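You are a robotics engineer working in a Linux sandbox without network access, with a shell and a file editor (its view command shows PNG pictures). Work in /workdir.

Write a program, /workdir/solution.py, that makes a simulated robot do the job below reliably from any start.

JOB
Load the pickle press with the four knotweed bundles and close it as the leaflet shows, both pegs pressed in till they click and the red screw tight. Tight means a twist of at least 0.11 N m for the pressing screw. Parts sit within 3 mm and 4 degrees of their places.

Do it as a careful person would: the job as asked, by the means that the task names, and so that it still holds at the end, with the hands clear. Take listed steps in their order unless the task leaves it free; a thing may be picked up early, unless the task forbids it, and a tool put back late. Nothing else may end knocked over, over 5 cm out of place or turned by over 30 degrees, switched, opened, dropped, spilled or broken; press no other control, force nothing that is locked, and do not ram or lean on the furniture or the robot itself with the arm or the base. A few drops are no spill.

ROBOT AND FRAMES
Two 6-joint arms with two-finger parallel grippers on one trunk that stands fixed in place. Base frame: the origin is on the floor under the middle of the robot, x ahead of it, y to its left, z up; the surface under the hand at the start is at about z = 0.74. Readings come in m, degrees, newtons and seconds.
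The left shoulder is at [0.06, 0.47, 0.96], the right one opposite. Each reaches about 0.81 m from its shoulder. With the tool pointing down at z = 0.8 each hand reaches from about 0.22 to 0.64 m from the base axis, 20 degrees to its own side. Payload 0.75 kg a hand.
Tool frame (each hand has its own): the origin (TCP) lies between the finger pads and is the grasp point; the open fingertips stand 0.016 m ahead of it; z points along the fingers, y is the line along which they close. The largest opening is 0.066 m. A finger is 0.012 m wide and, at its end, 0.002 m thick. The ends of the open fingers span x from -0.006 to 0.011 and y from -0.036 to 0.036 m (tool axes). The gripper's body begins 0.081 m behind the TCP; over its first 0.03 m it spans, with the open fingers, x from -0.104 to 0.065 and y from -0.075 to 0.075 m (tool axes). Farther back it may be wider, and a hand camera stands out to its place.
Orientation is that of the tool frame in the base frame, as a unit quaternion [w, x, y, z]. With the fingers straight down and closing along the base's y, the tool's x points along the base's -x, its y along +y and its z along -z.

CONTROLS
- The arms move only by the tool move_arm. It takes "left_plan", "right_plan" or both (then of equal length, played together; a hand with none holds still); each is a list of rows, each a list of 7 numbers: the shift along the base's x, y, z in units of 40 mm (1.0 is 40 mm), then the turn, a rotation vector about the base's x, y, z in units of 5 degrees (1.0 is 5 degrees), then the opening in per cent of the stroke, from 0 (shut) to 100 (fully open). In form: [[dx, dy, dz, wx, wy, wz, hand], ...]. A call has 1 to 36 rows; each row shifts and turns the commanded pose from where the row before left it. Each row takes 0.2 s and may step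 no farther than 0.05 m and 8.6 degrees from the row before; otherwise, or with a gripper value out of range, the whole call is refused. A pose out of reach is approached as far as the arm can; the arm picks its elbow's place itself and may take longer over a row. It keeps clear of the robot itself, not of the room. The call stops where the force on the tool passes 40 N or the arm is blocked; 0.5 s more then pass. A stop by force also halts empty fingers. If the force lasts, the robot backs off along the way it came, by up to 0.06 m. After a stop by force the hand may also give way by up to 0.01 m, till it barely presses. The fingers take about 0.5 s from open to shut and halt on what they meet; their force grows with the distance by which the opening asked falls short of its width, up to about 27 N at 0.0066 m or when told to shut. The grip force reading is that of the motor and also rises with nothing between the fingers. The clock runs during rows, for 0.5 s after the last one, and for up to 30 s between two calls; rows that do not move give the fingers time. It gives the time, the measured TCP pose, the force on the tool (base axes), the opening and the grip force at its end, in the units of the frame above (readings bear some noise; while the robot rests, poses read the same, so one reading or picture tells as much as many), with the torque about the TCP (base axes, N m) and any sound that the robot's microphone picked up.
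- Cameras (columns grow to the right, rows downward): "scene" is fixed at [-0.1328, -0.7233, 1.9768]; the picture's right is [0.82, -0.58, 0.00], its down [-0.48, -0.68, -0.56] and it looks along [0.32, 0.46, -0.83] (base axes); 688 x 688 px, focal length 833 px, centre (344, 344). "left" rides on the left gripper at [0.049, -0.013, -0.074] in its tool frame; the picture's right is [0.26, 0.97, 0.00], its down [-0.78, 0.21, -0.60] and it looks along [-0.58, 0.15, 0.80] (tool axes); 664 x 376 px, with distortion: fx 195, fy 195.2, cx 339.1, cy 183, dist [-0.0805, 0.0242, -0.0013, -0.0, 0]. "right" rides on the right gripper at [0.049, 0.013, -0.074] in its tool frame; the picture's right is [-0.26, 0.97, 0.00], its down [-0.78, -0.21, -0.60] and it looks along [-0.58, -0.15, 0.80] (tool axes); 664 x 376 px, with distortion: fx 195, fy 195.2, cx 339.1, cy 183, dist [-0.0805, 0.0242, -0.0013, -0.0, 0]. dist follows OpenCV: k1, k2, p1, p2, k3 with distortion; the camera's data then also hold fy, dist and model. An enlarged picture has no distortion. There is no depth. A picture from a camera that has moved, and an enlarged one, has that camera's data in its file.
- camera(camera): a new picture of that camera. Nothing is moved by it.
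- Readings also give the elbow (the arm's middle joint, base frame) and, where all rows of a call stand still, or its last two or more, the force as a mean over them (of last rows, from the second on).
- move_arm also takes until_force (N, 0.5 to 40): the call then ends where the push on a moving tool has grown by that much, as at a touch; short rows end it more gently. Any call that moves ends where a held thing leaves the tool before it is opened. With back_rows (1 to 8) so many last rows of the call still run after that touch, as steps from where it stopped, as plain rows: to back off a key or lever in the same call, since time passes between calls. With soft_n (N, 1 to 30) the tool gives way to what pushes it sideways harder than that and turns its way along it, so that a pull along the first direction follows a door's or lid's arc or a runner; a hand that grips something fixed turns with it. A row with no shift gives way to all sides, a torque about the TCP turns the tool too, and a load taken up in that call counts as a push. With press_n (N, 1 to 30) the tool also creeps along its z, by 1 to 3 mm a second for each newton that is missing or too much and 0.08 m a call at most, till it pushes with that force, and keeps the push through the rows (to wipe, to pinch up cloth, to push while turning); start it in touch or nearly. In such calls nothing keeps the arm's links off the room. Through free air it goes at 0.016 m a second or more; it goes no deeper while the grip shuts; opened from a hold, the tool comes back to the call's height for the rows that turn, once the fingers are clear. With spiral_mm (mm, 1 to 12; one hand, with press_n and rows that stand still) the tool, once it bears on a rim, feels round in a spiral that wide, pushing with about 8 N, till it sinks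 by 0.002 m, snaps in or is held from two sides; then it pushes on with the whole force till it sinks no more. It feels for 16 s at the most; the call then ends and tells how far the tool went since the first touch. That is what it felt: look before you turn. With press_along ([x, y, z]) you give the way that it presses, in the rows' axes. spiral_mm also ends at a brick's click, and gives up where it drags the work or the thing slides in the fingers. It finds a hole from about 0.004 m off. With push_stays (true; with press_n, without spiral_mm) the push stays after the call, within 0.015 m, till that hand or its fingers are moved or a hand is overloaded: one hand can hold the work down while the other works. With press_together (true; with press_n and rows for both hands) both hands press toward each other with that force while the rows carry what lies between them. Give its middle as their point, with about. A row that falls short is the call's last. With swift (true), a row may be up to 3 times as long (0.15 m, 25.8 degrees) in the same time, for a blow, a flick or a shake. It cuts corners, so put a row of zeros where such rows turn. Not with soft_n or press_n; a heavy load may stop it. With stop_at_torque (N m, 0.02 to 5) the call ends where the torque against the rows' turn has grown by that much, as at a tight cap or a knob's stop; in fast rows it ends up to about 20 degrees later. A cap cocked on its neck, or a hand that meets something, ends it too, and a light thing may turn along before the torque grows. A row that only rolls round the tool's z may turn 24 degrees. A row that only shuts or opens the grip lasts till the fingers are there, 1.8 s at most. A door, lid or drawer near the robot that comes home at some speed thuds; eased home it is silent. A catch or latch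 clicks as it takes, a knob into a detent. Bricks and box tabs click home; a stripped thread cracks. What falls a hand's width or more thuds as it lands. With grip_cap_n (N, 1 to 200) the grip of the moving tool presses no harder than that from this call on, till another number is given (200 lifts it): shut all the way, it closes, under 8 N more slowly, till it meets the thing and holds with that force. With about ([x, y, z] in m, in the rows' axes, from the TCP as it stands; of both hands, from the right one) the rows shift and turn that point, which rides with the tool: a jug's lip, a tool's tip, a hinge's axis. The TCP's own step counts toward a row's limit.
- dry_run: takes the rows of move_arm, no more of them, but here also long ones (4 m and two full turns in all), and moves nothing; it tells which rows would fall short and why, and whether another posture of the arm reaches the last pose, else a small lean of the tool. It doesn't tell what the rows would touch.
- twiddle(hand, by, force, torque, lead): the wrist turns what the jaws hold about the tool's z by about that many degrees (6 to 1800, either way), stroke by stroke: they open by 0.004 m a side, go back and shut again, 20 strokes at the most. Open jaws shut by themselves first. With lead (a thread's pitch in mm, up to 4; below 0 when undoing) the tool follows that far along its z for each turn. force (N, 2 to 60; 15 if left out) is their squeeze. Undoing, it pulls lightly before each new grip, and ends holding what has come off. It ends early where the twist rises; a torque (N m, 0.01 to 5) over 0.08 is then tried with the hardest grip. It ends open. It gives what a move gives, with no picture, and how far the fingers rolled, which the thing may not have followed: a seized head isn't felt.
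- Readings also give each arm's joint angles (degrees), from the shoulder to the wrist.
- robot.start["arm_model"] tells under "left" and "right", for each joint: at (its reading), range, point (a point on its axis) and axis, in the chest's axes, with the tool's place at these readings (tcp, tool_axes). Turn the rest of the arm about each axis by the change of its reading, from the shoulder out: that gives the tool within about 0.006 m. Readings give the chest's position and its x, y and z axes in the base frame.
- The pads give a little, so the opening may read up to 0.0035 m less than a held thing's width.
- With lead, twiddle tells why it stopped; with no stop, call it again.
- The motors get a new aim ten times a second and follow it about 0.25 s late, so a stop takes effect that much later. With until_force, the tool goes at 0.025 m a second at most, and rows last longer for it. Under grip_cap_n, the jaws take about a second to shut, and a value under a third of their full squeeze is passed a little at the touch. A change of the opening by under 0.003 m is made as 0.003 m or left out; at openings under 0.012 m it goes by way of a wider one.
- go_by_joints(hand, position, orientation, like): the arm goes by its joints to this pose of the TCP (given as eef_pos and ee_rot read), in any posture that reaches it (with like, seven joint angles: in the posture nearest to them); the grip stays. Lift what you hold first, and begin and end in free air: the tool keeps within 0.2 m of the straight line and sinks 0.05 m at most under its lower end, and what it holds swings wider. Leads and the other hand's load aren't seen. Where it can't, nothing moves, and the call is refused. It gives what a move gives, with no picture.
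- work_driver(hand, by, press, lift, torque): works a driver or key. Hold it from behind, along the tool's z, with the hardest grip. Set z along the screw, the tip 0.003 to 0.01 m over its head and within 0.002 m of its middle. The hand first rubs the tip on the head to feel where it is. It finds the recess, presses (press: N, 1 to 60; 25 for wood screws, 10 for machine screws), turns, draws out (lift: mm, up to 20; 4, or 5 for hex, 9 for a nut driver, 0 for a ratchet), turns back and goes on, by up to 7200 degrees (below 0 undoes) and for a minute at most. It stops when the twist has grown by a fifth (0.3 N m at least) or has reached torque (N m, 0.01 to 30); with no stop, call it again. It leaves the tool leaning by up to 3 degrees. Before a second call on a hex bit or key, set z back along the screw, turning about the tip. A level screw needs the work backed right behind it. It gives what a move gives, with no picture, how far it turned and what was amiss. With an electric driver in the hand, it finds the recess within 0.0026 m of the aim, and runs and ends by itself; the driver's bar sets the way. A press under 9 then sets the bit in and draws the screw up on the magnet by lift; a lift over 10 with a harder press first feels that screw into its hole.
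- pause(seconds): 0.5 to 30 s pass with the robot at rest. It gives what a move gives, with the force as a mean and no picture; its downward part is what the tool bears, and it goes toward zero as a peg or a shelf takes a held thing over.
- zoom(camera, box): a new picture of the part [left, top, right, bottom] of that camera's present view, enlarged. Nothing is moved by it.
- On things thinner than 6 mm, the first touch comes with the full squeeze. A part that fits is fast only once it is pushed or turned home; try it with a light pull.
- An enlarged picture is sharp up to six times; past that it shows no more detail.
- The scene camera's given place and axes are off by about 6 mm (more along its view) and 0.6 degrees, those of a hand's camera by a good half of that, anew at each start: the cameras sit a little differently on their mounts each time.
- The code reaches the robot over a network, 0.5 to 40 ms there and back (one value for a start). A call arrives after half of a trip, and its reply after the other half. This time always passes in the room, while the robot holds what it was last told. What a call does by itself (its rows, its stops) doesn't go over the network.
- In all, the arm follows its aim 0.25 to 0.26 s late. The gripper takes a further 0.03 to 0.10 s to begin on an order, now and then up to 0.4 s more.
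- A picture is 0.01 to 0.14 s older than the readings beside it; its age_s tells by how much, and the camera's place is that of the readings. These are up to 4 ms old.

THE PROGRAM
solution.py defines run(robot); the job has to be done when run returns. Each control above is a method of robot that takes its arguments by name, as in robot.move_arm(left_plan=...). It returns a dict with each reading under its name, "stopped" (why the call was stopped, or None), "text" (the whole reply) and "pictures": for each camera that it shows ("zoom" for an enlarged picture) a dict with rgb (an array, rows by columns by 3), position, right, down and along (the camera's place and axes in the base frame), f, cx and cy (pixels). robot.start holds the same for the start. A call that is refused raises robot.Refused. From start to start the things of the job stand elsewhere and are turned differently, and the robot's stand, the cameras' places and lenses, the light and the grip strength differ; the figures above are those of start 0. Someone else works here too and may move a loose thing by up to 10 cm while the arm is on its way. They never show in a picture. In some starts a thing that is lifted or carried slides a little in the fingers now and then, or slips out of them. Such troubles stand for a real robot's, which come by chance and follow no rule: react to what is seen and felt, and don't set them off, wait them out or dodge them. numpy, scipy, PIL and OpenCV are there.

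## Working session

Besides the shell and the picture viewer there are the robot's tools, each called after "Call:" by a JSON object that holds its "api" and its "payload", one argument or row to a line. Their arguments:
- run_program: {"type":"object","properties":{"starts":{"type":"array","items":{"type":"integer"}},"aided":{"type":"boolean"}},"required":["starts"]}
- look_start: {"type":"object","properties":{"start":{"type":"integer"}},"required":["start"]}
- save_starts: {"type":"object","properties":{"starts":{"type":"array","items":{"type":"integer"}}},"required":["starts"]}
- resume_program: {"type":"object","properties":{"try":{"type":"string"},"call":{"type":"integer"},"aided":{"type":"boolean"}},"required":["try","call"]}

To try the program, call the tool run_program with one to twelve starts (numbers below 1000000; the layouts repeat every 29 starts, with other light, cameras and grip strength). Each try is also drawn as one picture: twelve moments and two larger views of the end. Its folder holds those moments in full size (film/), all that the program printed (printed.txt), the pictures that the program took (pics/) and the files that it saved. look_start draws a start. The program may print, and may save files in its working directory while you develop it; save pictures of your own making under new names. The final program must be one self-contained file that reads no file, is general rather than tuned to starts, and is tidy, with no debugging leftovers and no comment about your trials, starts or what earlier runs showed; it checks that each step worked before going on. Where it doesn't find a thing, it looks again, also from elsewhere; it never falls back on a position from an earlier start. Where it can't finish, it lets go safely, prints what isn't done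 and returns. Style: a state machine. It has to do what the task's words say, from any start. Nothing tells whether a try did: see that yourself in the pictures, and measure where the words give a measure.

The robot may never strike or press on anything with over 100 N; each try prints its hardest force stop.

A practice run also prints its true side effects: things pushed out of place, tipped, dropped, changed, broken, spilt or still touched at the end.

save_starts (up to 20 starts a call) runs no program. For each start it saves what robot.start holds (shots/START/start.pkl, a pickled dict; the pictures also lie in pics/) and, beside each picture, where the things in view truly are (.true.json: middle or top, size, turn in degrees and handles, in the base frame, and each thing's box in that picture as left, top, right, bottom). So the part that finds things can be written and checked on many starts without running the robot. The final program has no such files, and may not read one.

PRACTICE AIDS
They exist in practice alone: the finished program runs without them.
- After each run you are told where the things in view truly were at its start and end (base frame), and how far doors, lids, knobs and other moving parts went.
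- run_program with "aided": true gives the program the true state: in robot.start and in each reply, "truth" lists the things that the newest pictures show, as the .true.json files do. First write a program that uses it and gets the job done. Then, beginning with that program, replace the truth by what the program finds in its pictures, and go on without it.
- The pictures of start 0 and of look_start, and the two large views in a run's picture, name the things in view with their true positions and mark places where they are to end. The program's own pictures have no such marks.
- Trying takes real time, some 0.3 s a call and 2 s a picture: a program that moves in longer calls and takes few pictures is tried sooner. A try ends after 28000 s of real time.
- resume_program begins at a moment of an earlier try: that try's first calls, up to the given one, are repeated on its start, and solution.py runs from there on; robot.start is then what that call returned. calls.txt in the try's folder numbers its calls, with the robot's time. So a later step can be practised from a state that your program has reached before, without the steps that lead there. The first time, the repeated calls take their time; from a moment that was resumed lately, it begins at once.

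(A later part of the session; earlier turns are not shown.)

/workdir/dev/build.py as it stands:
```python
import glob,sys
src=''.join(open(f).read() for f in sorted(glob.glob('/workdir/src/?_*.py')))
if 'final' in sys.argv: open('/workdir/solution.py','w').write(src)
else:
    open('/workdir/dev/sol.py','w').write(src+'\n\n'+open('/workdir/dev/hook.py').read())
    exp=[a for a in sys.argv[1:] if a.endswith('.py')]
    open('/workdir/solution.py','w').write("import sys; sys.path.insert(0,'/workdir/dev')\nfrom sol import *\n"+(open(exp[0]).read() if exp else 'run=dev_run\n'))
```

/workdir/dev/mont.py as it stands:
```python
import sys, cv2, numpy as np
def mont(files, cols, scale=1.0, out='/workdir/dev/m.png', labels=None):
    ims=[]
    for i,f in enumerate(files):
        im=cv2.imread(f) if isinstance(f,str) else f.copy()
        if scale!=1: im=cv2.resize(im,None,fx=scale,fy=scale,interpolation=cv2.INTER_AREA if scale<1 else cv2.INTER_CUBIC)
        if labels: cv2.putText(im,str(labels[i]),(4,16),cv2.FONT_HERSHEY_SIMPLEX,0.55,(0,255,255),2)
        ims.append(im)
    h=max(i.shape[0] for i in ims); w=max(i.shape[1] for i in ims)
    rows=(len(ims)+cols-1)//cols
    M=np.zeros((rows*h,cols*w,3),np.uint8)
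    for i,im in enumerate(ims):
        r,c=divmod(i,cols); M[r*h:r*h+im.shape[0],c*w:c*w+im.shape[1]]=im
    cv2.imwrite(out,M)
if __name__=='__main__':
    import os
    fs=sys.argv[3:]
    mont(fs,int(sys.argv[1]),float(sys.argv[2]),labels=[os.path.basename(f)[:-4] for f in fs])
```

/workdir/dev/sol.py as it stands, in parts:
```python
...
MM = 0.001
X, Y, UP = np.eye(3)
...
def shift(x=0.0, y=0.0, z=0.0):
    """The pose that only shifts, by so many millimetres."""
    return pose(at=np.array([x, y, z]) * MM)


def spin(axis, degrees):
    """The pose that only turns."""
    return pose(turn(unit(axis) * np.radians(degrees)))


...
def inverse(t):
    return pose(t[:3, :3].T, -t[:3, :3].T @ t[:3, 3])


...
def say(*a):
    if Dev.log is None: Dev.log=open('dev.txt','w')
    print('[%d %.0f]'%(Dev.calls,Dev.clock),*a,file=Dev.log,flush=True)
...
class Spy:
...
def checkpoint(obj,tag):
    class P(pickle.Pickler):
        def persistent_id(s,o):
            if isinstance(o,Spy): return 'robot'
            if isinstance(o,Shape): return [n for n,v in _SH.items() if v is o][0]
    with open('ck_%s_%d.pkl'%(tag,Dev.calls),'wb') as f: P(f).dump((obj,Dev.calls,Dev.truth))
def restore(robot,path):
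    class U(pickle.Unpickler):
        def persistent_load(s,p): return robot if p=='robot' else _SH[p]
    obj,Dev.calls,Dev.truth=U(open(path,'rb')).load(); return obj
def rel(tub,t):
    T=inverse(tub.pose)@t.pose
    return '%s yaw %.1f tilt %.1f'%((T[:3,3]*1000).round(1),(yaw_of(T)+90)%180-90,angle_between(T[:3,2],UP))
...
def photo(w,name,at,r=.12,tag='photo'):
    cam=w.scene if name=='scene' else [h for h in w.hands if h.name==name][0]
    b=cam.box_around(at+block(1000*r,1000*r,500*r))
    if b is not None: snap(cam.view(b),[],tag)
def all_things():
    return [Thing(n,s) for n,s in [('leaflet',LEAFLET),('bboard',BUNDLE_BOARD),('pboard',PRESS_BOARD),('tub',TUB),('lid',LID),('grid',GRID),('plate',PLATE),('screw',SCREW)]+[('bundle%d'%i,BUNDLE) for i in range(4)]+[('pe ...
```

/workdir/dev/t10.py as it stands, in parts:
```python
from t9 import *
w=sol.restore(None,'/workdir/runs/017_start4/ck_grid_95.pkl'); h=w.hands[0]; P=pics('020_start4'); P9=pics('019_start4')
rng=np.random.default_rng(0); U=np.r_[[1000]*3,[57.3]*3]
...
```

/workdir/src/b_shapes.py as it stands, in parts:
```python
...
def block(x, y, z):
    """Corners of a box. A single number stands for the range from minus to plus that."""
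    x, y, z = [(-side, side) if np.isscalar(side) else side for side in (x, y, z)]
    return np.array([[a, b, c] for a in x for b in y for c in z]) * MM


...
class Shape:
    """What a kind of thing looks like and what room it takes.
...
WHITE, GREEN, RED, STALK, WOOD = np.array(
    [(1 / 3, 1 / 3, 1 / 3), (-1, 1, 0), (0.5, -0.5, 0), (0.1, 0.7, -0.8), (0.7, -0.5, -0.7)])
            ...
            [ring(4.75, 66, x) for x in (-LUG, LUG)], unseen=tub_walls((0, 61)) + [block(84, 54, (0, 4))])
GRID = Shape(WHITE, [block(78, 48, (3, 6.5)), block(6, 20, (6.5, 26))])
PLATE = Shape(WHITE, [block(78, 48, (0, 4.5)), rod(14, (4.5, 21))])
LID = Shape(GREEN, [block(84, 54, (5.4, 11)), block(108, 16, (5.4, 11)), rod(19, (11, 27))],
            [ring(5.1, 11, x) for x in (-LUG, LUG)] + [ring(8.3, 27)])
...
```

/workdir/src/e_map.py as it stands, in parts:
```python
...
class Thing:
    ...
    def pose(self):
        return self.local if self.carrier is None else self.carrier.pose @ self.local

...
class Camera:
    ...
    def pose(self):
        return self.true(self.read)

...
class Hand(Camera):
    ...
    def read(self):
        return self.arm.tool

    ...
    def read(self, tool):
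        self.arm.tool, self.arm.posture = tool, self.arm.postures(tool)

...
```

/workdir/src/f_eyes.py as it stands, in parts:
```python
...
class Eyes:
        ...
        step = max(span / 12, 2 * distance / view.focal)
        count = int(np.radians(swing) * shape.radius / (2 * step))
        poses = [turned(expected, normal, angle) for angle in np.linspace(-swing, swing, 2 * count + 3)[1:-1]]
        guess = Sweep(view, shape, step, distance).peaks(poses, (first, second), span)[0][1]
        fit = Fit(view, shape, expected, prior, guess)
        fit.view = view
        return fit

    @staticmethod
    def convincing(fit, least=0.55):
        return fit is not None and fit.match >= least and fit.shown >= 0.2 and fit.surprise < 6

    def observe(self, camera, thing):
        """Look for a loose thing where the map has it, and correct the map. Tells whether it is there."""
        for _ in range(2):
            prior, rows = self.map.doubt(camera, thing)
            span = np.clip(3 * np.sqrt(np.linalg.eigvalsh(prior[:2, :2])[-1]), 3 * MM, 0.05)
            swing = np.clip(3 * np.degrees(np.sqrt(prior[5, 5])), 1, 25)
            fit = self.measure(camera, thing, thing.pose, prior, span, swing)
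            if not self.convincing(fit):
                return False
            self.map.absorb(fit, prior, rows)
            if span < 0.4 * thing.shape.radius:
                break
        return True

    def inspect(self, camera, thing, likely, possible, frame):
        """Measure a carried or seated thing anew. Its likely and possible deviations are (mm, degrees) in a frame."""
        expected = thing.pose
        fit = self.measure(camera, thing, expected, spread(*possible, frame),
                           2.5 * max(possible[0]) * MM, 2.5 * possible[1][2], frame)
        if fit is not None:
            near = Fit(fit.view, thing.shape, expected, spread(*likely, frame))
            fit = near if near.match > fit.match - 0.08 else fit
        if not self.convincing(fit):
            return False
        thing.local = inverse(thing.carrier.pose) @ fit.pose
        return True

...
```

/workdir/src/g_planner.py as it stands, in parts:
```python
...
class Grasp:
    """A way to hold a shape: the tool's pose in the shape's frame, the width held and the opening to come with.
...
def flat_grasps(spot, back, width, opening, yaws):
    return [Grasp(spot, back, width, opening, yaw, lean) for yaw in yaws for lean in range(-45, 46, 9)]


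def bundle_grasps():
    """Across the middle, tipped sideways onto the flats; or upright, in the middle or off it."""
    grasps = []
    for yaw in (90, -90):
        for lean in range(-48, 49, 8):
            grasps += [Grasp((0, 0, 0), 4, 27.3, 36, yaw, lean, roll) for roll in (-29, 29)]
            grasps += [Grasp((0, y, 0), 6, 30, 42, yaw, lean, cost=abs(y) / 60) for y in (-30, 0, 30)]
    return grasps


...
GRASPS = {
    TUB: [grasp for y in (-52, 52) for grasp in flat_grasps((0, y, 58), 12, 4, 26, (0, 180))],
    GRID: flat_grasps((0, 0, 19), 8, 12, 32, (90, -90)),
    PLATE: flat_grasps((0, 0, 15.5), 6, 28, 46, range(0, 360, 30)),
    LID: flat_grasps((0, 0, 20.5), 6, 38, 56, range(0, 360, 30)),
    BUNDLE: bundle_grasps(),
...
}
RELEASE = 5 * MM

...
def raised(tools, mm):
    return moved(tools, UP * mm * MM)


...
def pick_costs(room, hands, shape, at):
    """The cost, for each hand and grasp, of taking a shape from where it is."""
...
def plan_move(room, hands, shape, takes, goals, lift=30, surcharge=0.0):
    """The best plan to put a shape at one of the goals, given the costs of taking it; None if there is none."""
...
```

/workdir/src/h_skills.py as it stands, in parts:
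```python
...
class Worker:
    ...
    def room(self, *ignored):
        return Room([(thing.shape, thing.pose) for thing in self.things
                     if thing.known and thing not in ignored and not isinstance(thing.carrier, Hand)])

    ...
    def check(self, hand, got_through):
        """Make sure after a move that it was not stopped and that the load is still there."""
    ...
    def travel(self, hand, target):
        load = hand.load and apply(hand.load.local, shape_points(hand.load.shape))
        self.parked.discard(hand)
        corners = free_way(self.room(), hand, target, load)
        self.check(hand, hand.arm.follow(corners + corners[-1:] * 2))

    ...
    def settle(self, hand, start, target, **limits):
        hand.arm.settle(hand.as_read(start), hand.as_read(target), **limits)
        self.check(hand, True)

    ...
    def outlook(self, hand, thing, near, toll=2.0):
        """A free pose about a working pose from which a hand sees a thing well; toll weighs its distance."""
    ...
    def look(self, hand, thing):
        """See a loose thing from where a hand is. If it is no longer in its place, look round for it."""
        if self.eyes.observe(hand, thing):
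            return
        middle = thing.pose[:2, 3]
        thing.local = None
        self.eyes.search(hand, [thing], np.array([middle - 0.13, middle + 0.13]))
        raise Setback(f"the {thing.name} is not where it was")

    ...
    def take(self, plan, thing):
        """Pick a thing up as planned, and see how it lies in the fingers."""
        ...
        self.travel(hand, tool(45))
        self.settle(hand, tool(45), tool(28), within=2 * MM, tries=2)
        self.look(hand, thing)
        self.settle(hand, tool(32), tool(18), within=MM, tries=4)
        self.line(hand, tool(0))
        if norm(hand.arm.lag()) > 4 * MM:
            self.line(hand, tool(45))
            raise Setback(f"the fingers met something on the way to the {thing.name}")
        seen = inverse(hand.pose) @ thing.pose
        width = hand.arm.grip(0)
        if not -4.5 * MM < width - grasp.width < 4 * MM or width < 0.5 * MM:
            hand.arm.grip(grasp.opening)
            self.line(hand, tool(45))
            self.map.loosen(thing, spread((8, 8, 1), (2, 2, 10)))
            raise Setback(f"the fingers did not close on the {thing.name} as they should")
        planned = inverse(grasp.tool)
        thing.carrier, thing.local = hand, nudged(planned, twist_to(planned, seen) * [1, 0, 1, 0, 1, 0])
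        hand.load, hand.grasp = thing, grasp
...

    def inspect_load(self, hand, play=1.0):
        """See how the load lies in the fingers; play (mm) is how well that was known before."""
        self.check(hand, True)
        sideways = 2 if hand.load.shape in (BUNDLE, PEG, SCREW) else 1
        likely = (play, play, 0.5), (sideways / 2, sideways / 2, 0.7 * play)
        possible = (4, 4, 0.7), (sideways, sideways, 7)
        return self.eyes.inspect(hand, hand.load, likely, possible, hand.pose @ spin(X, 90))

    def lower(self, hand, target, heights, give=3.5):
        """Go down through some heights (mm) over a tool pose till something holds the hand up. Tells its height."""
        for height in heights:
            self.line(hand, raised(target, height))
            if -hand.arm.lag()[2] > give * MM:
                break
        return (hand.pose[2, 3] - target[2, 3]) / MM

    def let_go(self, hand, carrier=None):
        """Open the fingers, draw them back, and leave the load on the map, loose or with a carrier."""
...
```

View /workdir/dev/m.png

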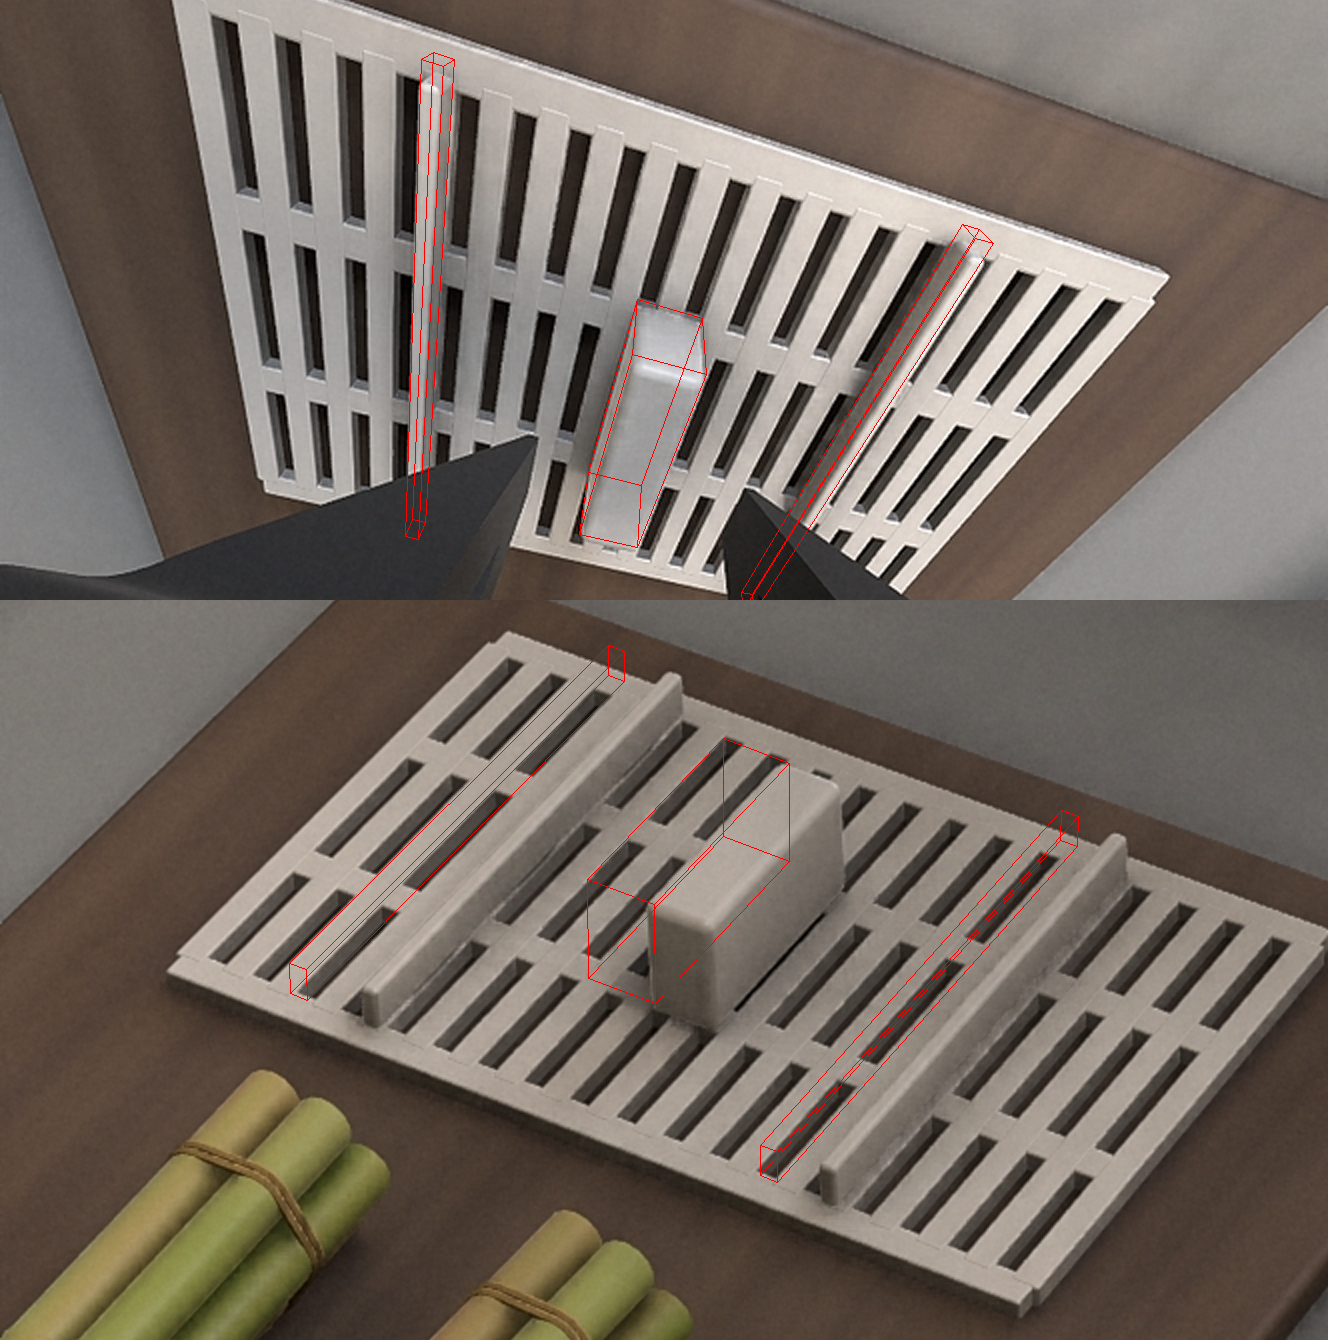

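```bash
cd /workdir && python3 - <<'E'
p='src/b_shapes.py'; s=open(p).read()
s=s.replace("GRID = Shape(WHITE, [block(78, 48, (3, 6.5)), block(6, 20, (6.5, 26))])","GRID = Shape(WHITE, [block(78, 48, (0, 4)), block(6, 20, (4, 26))],\n             unseen=[block((40, 43), 45, (4, 12)), block((-43, -40), 45, (4, 12))])")
open(p,'w').write(s)
p='src/g_planner.py'; s=open(p).read()
s=s.replace('''            grasps += [Grasp((0, 0, 0), 4, 27.3, 36, yaw, lean, roll) for roll in (-29, 29)]
            grasps += [Grasp((0, y, 0), 6, 30, 42, yaw, lean, cost=abs(y) / 60) for y in (-30, 0, 30)]''','''            grasps += [Grasp((0, 0, 0), 5.5, 28.4, 35, yaw, lean, roll) for roll in (-23, 23)]
            grasps += [Grasp((0, y, 0), 5.5, 30, 42, yaw, lean) for y in (-31, 0, 31)]''')
s=s.replace("    PLATE: flat_grasps((0, 0, 15.5), 6, 28, 46, range(0, 360, 30)),\n    LID: flat_grasps((0, 0, 20.5), 6, 38, 56, range(0, 360, 30)),","    PLATE: knob_grasps(14.5, 28),\n    LID: knob_grasps(19.5, 38),")
s=s.replace('''def bundle_grasps''','''def knob_grasps(height, width):
    """On a round knob. With the fingers closing lengthwise the camera sees both ends of the tub."""
    return [Grasp((0, 0, height), 6, width, width + 18, yaw, lean, cost=1.5 * np.cos(np.radians(yaw)) ** 2)
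            for yaw in range(0, 360, 30) for lean in range(-45, 46, 9)]


def bundle_grasps''')
s=s.replace("RELEASE = 5 * MM","RELEASE = 4 * MM")
open(p,'w').write(s)
p='src/f_eyes.py'; s=open(p).read()
a=s.index('    @staticmethod\n    def convincing'); b=s.index('    def observe')
s=s[:a]+'''    @staticmethod
    def convincing(fit, least=0.55):
        return fit is not None and fit.match >= least + 0.8 * max(0.25 - fit.shown, 0) and fit.shown >= 0.06 and fit.surprise < 6

'''+s[b:]
open(p,'w').write(s)
p='src/h_skills.py'; s=open(p).read()
s=s.replace('''        seen = inverse(hand.pose) @ thing.pose
''','''        self.eyes.observe(hand, thing)
        seen = inverse(hand.pose) @ thing.pose
''')
a=s.index('    def inspect_load'); b=s.index('    def lower')
s=s[:a]+'''    def inspect_load(self, hand, play=0.25):
        """See how the load lies in the fingers; play (mm) is how well that is known if it has not slid."""
        self.check(hand, True)
        likely = (play, play, play), (play, play, 0.7 * play)
        possible = (4, 4, 0.7), (1.5, 1.5, 7)
        return self.eyes.inspect(hand, hand.load, likely, possible, hand.pose @ spin(X, 90))

'''+s[b:]
open(p,'w').write(s)
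p='src/f_eyes.py'; s=open(p).read()
s=s.replace("fit.match - 0.08 else","fit.match - 0.15 else")
open(p,'w').write(s)
E
cat > dev/x2.py <<'E'
def insert(w,t,seat0,entry,drops=(0,)):
    tub=w.N['tub']; room=w.room(t)
    seats=np.array([shift(z=d)@seat0@spin(UP,a) for d in drops for a in (0,180)])
    sur=np.array([g.cost for g in GRASPS[t.shape]])+np.repeat(drops,2)[:,None]*.12
    p=plan_move(room,w.hands,t.shape,pick_costs(room,w.hands,t.shape,t.pose),tub.pose@seats,entry+20,sur)
    if p is None: say('NO PLAN',t.name); return False
    h=p.hand; seat=inverse(tub.pose)@p.goal; drop=(seat[2,3]-seat0[2,3])*1000; entry-=drop; say('drop %.0f'%drop,inverse(p.grasp.tool)[:3,3].round(3))
    w.take(p,t); w.inspect_load(h,.7)
    tgt=lambda mm=0: raised(tub.pose@seat@inverse(t.local),mm)
    w.travel(h,w.outlook(h,tub,tgt(entry+12))); w.inspect_load(h); w.look(h,tub)
    w.travel(h,tgt(entry+20)); w.settle(h,tgt(entry+20),tgt(entry+6),tries=1); say(w.eyes.observe(h,tub))
    w.settle(h,tgt(entry+20),tgt(entry+6))
    say(w.lower(h,tgt(),[x for x in (40,20,10,4) if x<entry]+([0] if drop>0 else [0,-3,-6]),2.5)); say('held',rel(tub,t)); photo(w,h.name,t.pose[:3,3],.1); photo(w,'scene',t.pose[:3,3],.1)
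    w.let_go(h,tub); t.local[2,3]=seat0[2,3]
    w.travel(h,w.outlook(h,t,h.pose)); say(w.eyes.observe(h,tub))
    w.eyes.inspect(h,t,((2,2,.7),(1,1,2)),((3,3,3),(3,3,4)),tub.pose); say('PLACED',t.name,rel(tub,t))
    return True
def run(robot):
    robot=Spy(robot); w=restore(robot,'/workdir/runs/017_start4/ck_grid_95.pkl'); w.N=N={t.name:t for t in w.things}; N['grid'].local[2,3]=.004
    left=[N['bundle%d'%i] for i in (3,1,0,2)]
    for x in (60.5,-60.5,23,-23):
        for t in left:
            if insert(w,t,shift(x,0,21.7),60,(3,6,9,14)): left.remove(t); break
    h=w.hands[0]; tub=N['tub']; w.travel(h,w.outlook(h,tub,raised(h.pose,30))); w.eyes.observe(h,tub)
    for t in w.things:
        if t.carrier is tub: w.eyes.inspect(h,t,((2,2,.7),(1,1,2)),((3,3,3),(3,3,4)),tub.pose); say('FINAL',t.name,rel(tub,t))
    checkpoint(w,'bundles')
    insert(w,N['plate'],shift(z=35.4),31); checkpoint(w,'plate')
E
python3 dev/build.py dev/x2.py
```

```text
(no output)
```

Call:
{"api": "resume_program", "payload": {
  "try": "017_start4",
  "call": 95,
  "aided": true
}}

```text
start 4: the program ran to its end; ended at 391 s after 179 calls; force stops 0; side effects: none; picture: runs/021_start4/film.png
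truly, at the start (base frame, m): pickle press tub middle [0.409, 0.067, 0.773], turned -143.0 degrees; drain grid middle [0.391, 0.267, 0.761], turned 0.0 degrees; knotweed bundle middle [0.306, 0.415, 0.762], turned 11.0 degrees; knotweed bundle middle [0.364, 0.394, 0.762], turned -2.0 degrees; knotweed bundle middle [0.418, 0.39, 0.762], turned 1.0 degrees; knotweed bundle middle [0.507, 0.439, 0.761], turned 131.0 degrees; pressing plate middle [0.368, -0.116, 0.758], turned 2.0 degrees; pickle press lid middle [0.387, -0.248, 0.761], turned 3.0 degrees; locking peg middle [0.348, -0.361, 0.758], turned -87.0 degrees; locking peg middle [0.539, -0.077, 0.75], turned -104.0 degrees; pressing screw middle [0.337, -0.459, 0.753], turned 33.0 degrees; pickle press board middle [0.386, -0.232, 0.754], turned -87.0 degrees; knotweed bundle board middle [0.391, 0.329, 0.744], turned -90.0 degrees; pickle press leaflet middle [0.679, 0.041, 0.873], turned -89.0 degrees
truly, at the end (base frame, m): pickle press tub middle [0.361, 0.053, 0.773], turned -161.0 degrees; drain grid middle [0.359, 0.054, 0.757], turned -161.0 degrees; knotweed bundle middle [0.38, 0.06, 0.762], turned 19.0 degrees; knotweed bundle middle [0.339, 0.046, 0.762], turned -162.0 degrees; pressing plate middle [0.363, 0.055, 0.786], turned 19.0 degrees; pickle press lid middle [0.387, -0.248, 0.761], turned 3.0 degrees; locking peg middle [0.346, -0.361, 0.758], turned -177.0 degrees; locking peg middle [0.539, -0.077, 0.75], turned -104.0 degrees; pressing screw middle [0.337, -0.459, 0.753], turned 33.0 degrees; pickle press board middle [0.386, -0.232, 0.754], turned -87.0 degrees; pickle press leaflet middle [0.679, 0.041, 0.873], turned -89.0 degrees; knotweed bundle board middle [0.391,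 0.329, 0.744], turned -90.0 degrees
```

```bash
cd /workdir && grep "TOOK\|inhand\|held\|PLACED\|FINAL\|drop\|STOP\|SOUND\|measure right" runs/021_start4/dev.txt | cut -c1-140; ls runs/021_start4/*.pkl
```

```text
[95 128] drop 3 [0.   0.   0.01]
[108 153] TOOK bundle3 left yaw lean roll 90 0 -23 cost 3.4
[109 153] inhand True [-2.7  0.5  1.7  0.2  3.2  1.2]
[111 160] inhand True [-0.3  0.5  5.3  0.3 -4.5  1.9]
[121 175] held [59.4  1.5 23.8] yaw -0.2 tilt 0.1
[128 179] PLACED bundle3 [59.   1.6 21. ] yaw 2.2 tilt 0.3
[128 179] drop 6 [0.   0.   0.01]
[140 203] TOOK bundle1 left yaw lean roll -90 0 -23 cost 3.8
[141 203] inhand True [-5.3  0.8  4.8  0.5 -0.2  0.8]
[143 208] inhand True [-6.3  0.8  4.7  0.5 -0.2  0.7]
[153 224] held [-61.7  -1.1  71.4] yaw -0.2 tilt 0.5
[160 229] PLACED bundle1 [-60.7  -2.3  22.1] yaw 0.9 tilt 0.6
[160 229] drop 6 [0.03 0.   0.  ]
[175 257] TOOK bundle0 left yaw lean roll -90 -16 0 cost 3.1
[176 257] inhand True [ 0.8  1.4  2.8  2.   2.8 -1. ]
[178 261] inhand True [ 1.5  1.3  2.7  2.1  2.8 -0.9]
[192 284] held [21.2  1.  27.4] yaw -0.2 tilt 0.1
[199 288] PLACED bundle0 [20.9 -0.4 21.2] yaw -0.6 tilt 0.2
[199 288] drop 3 [-0.03  0.    0.01]
[212 310] TOOK bundle2 left yaw lean roll 90 0 0 cost 1.5
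[213 310] inhand True [-0.6 -1.9 -0.1  0.  -0.4  0.6]
[215 315] inhand True [-0.2 -2.7 -0.1  0.1 -0.3  0.6]
[227 333] held [-25.3  -0.1  25.5] yaw -0.1 tilt 0.3
[234 338] PLACED bundle2 [-21.3   2.8  20.3] yaw -0.9 tilt 1.2
[237 340] FINAL grid [-2.   1.7  4. ] yaw 0.2 tilt 0.6
[238 340] FINAL bundle0 [21.1  2.1 20.9] yaw -0.7 tilt 0.9
[239 340] FINAL bundle1 [-60.3  -1.7  22.1] yaw 0.8 tilt 0.2
[240 340] FINAL bundle2 [-22.6   2.6  20.1] yaw -0.8 tilt 1.1
[241 340] FINAL bundle3 [61.3  1.7 17. ] yaw 2.4 tilt 1.0
[241 340] drop 0 [-0.    0.    0.02]
[245 354]  measure right plate span 36/11 match 1.00 shown 0.83 surp 1.6 [-2.   4.8 -1.9 -2.1 -3.   3.4] err [-1.   1.9 -1.7] yaw 4.2
[249 360]  measure right plate span 4/2 match 1.00 shown 0.75 surp 0.6 [-0.5  0.5  0.1 -0.1 -0.   0.1] err [-1.3 -0.4  0.2] yaw 0.8
[252 364]  measure right plate span 3/1 match 0.99 shown 0.71 surp 0.8 [-0.3 -0.1  0.3 -0.   0.1  0.2] err [-1.1 -0.8  0.5] yaw 0.9
[254 367] TOOK plate right yaw lean roll 270 18 0 cost 1.6
[255 367]  measure right plate span 10/18 match 0.99 shown 0.69 surp 0.4 [-0.2 -0.1  0.2 -0.2  0.1  0.4] err [ 0.  -1.1 -0.7] yaw 0.7
[255 367] inhand True [-0.1 -0.1 -0.8  0.3 -0.3 -0.3]
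[257 370]  measure right plate span 10/18 match 0.99 shown 0.69 surp 0.2 [-0.2  0.1 -0.2 -0.2 -0.  -0. ] err [ 1.7  0.8 -2.7] yaw -1.2
[257 370] inhand True [-0.2 -0.2 -0.7  0.5 -0.2 -0.3]
[258 370]  measure right tub span 14/3 match 0.86 shown 0.50 surp 1.5 [ 3.7  2.  -1.8  0.2 -0.1 -1. ] err [ 2.9  2.3 -2.5] yaw -0.7
[261 374]  measure right tub span 3/2 match 0.92 shown 0.27 surp 1.4 [-0.1 -0.6  1.   0.6 -0.6 -0.2] err [-0.1 -0.3  0.1] yaw -0.0
[267 386] held [ 1.4  1.1 61. ] yaw -0.2 tilt 0.5
[273 391]  measure right tub span 4/1 match 0.94 shown 0.76 surp 0.8 [-0.1 -0.2  0.6  0.2 -0.   0.3] err [-0.4 -0.1 -0.3] yaw 0.5
[274 391]  measure right plate span 8/10 match 0.99 shown 0.88 surp 0.7 [ 0.8 -0.7 -1.1 -1.1 -0.3  0.3] err [-0.9  0.1 -2. ] yaw 0.2
[274 391] PLACED plate [ 1.8  1.3 34.4] yaw 0.0 tilt 0.7
runs/021_start4/ck_bundles_241.pkl
runs/021_start4/ck_plate_274.pkl
```

```bash
cd /workdir && awk '/^\[(10[2-9]|11[0-9]|12[0-3]|13[6-9]|14[0-9]|15[0-7]|26[2-9]) /' runs/021_start4/dev.txt | cut -c1-150; python3 dev/mont.py 4 0.55 runs/021_start4/v/01{06,09,11,38,41,43,54,55}*.jpg runs/021_start4/v/02{38,39,40,41}*.jpg
```

```text
[102 144]  measure left bundle3 span 4/2 match 0.90 shown 1.00 surp 1.1 [-1.2  0.3 -0.4 -0.2 -0.5  0. ] err [-0.8 -0.  -0.8] yaw 0.2
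[104 148] settle left lag [ 0.4 -0.5 -1. ] trim [ 0.5 -0.2 -0.5 -0.6 -0.3  0.5]
[105 150] line left [422.6 392.9 772.5] lag [-0.3 -0.4 -1.2] F [ 2.1 -0.6  1.8] w 35.1
[106 150]  measure left bundle3 span 3/2 match 0.91 shown 0.94 surp 1.2 [-0.7  0.3 -0.  -0.3 -0.4 -0. ] err [-0.5  0.  -0.4] yaw 0.2
[107 151] grip left 0.0 -> 26.5 32.7
[108 153] line left [420.1 394.  795.4] lag [ 2.7 -1.3  1.9] F [ 1.8 -0.8 -3.4] w 26.5
[108 153] TOOK bundle3 left yaw lean roll 90 0 -23 cost 3.4
[109 153]  measure left bundle3 span 10/18 match 0.84 shown 0.59 surp 1.3 [-0.6  2.1  0.1 -3.3 -0.3  0.1] err [-0.4  2.2 -0.5] yaw 0.5
[109 153] inhand True [-2.7  0.5  1.7  0.2  3.2  1.2]
[110 160] travel left [0.4  0.11 0.96] q [-54.  57.  70.  22.  67.  11.] bias [0.6 0.6 0.2 0.3 0.8 2.1]
[111 160]  measure left bundle3 span 10/18 match 0.78 shown 0.66 surp 1.6 [ 0.5  2.5 -3.5 -6.5 -2.2 -3.5] err [ 2.3 -2.6 -2.1] yaw -3.5
[111 160] inhand True [-0.3  0.5  5.3  0.3 -4.5  1.9]
[112 160]  measure left tub span 21/4 match 0.87 shown 0.95 surp 0.6 [-0.9  0.   0.8  0.5  0.2 -0.1] err [ 0.9 -0.8  0.4] yaw 0.3
[113 162] travel left [0.41 0.07 0.86] q [-57.  36.  57.  24.  70.   5.] bias [ 0.6  2.  -0.6 -0.   0.6  2.2]
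[114 164] settle left lag [-2.1 -2.5  3.4] trim [-0.4 -0.  -0.5  1.1  0.1 -1.1]
[115 164]  measure left tub span 7/2 match 0.84 shown 0.20 surp 0.6 [-0.3 -1.2  0.2 -0.   0.  -0.1] err [ 1.4 -2.  -0.1] yaw 0.3
[115 164] True
[116 167] settle left lag [0.3 0.6 0.4] trim [-0.4 -0.  -0.5  1.1  0.1 -1.1]
[117 168] line left [413.9  66.2 818.4] lag [0.8 0.2 0.3] F [ 0.2 -1.6  2.1] w 26.5
[118 170] line left [413.7  67.4 797. ] lag [ 1.  -1.   1.7] F [-0.5  1.3  1.2] w 26.5
[119 172] line left [413.9  66.5 787.9] lag [ 0.8 -0.1  0.8] F [ 0.9 -1.5  1.5] w 26.5
[120 173] line left [413.4  67.2 781. ] lag [ 1.3 -0.8  1.7] F [ 1.6 -1.4  1.1] w 26.5
[121 175] line left [413.2  67.4 777.8] lag [ 1.5 -1.   0.9] F [ 0.7 -1.1  2.2] w 26.5
[121 175] -0.9229037762814585
[121 175] held [59.4  1.5 23.8] yaw -0.2 tilt 0.1
[136 198] settle left lag [ 0.2  0.7 -0.1] trim [ 0.4 -0.4 -0.5 -0.6 -0.2  0.4]
[137 200] line left [367.7 396.2 772.3] lag [ 0.5  0.2 -1. ] F [ 2.  -1.1  1.9] w 35.5
[138 200]  measure left bundle1 span 3/2 match 0.89 shown 0.95 surp 1.0 [-0.5  0.4 -0.2 -0.3 -0.2 -0. ] err [-0.5  0.4 -0.6] yaw 0.1
[139 201] grip left 0.0 -> 26.5 33.1
[140 203] line left [366.1 396.2 796.4] lag [ 1.8 -0.3  0.7] F [ 2.9 -0.7 -4.6] w 26.5
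[140 203] TOOK bundle1 left yaw lean roll -90 0 -23 cost 3.8
[141 203]  measure left bundle1 span 10/18 match 0.89 shown 0.57 surp 1.9 [-2.1  4.  -3.1  0.1 -0.5 -1. ] err [-1.8  4.4 -3.2] yaw -0.8
[141 203] inhand True [-5.3  0.8  4.8  0.5 -0.2  0.8]
[142 208] travel left [0.31 0.03 0.97] q [ -52.   40.   42.  -21.   97. -161.] bias [0.3 0.5 0.5 0.3 0.5 2.2]
[143 208]  measure left bundle1 span 10/18 match 0.82 shown 0.64 surp 1.7 [ 2.6 -4.5  1.4  3.5  0.1 -2.1] err [-0.9 -4.1 -2.6] yaw -2.3
[143 208] inhand True [-6.3  0.8  4.7  0.5 -0.2  0.7]
[144 208]  measure left tub span 21/4 match 0.98 shown 0.85 surp 0.9 [ 2.1 -0.6 -0.4 -0.2 -0.8  0.9] err [ 3.5 -2.  -0.6] yaw 1.2
[145 210] travel left [0.31 0.03 0.85] q [ -52.   35.   56.  -21.   79. -155.] bias [0.6 0.9 1.2 0.5 1.2 1.4]
[146 212] settle left lag [-2.5 -1.7  5.2] trim [ 0.3  0.8  0.7 -1.2 -1.3  1.1]
[147 212]  measure left tub span 6/2 match 0.98 shown 0.25 surp 1.4 [-1.1  0.6 -0.2  0.6 -0.  -0.5] err [ 0.4 -0.9 -0.5] yaw -0.1
[147 212] True
[152 222] settle left lag [-0.7  0.5 -1.3] trim [ 0.6  0.8  0.9 -1.4 -1.5  1.1]
[153 224] line left [312.2  28.6 824.6] lag [ 0.7  1.6 -3.7] F [ 0.7 -0.3  4.8] w 25.7
[153 224] 43.70924241089269
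[153 224] held [-61.7  -1.1  71.4] yaw -0.2 tilt 0.5
[156 225] grip left 32.4 -> 32.8 0.0
[157 228] line left [329.4  34.7 862.2] lag [-0.5 -0.9  3.6] F [ 0.  -0.4 -3.1] w 32.8
[266 385] settle right lag [ 0.2 -0.1 -0.1] trim [-0.4  0.8  0.1  1.7 -0.6 -1.3]
[267 386] line right [363.5  49.5 822.7] lag [-1.  -1.3 -5.6] F [ 0.3 -1.7  4.9] w 26.9
[267 386] 25.60694168835742
[267 386] held [ 1.4  1.1 61. ] yaw -0.2 tilt 0.5
```

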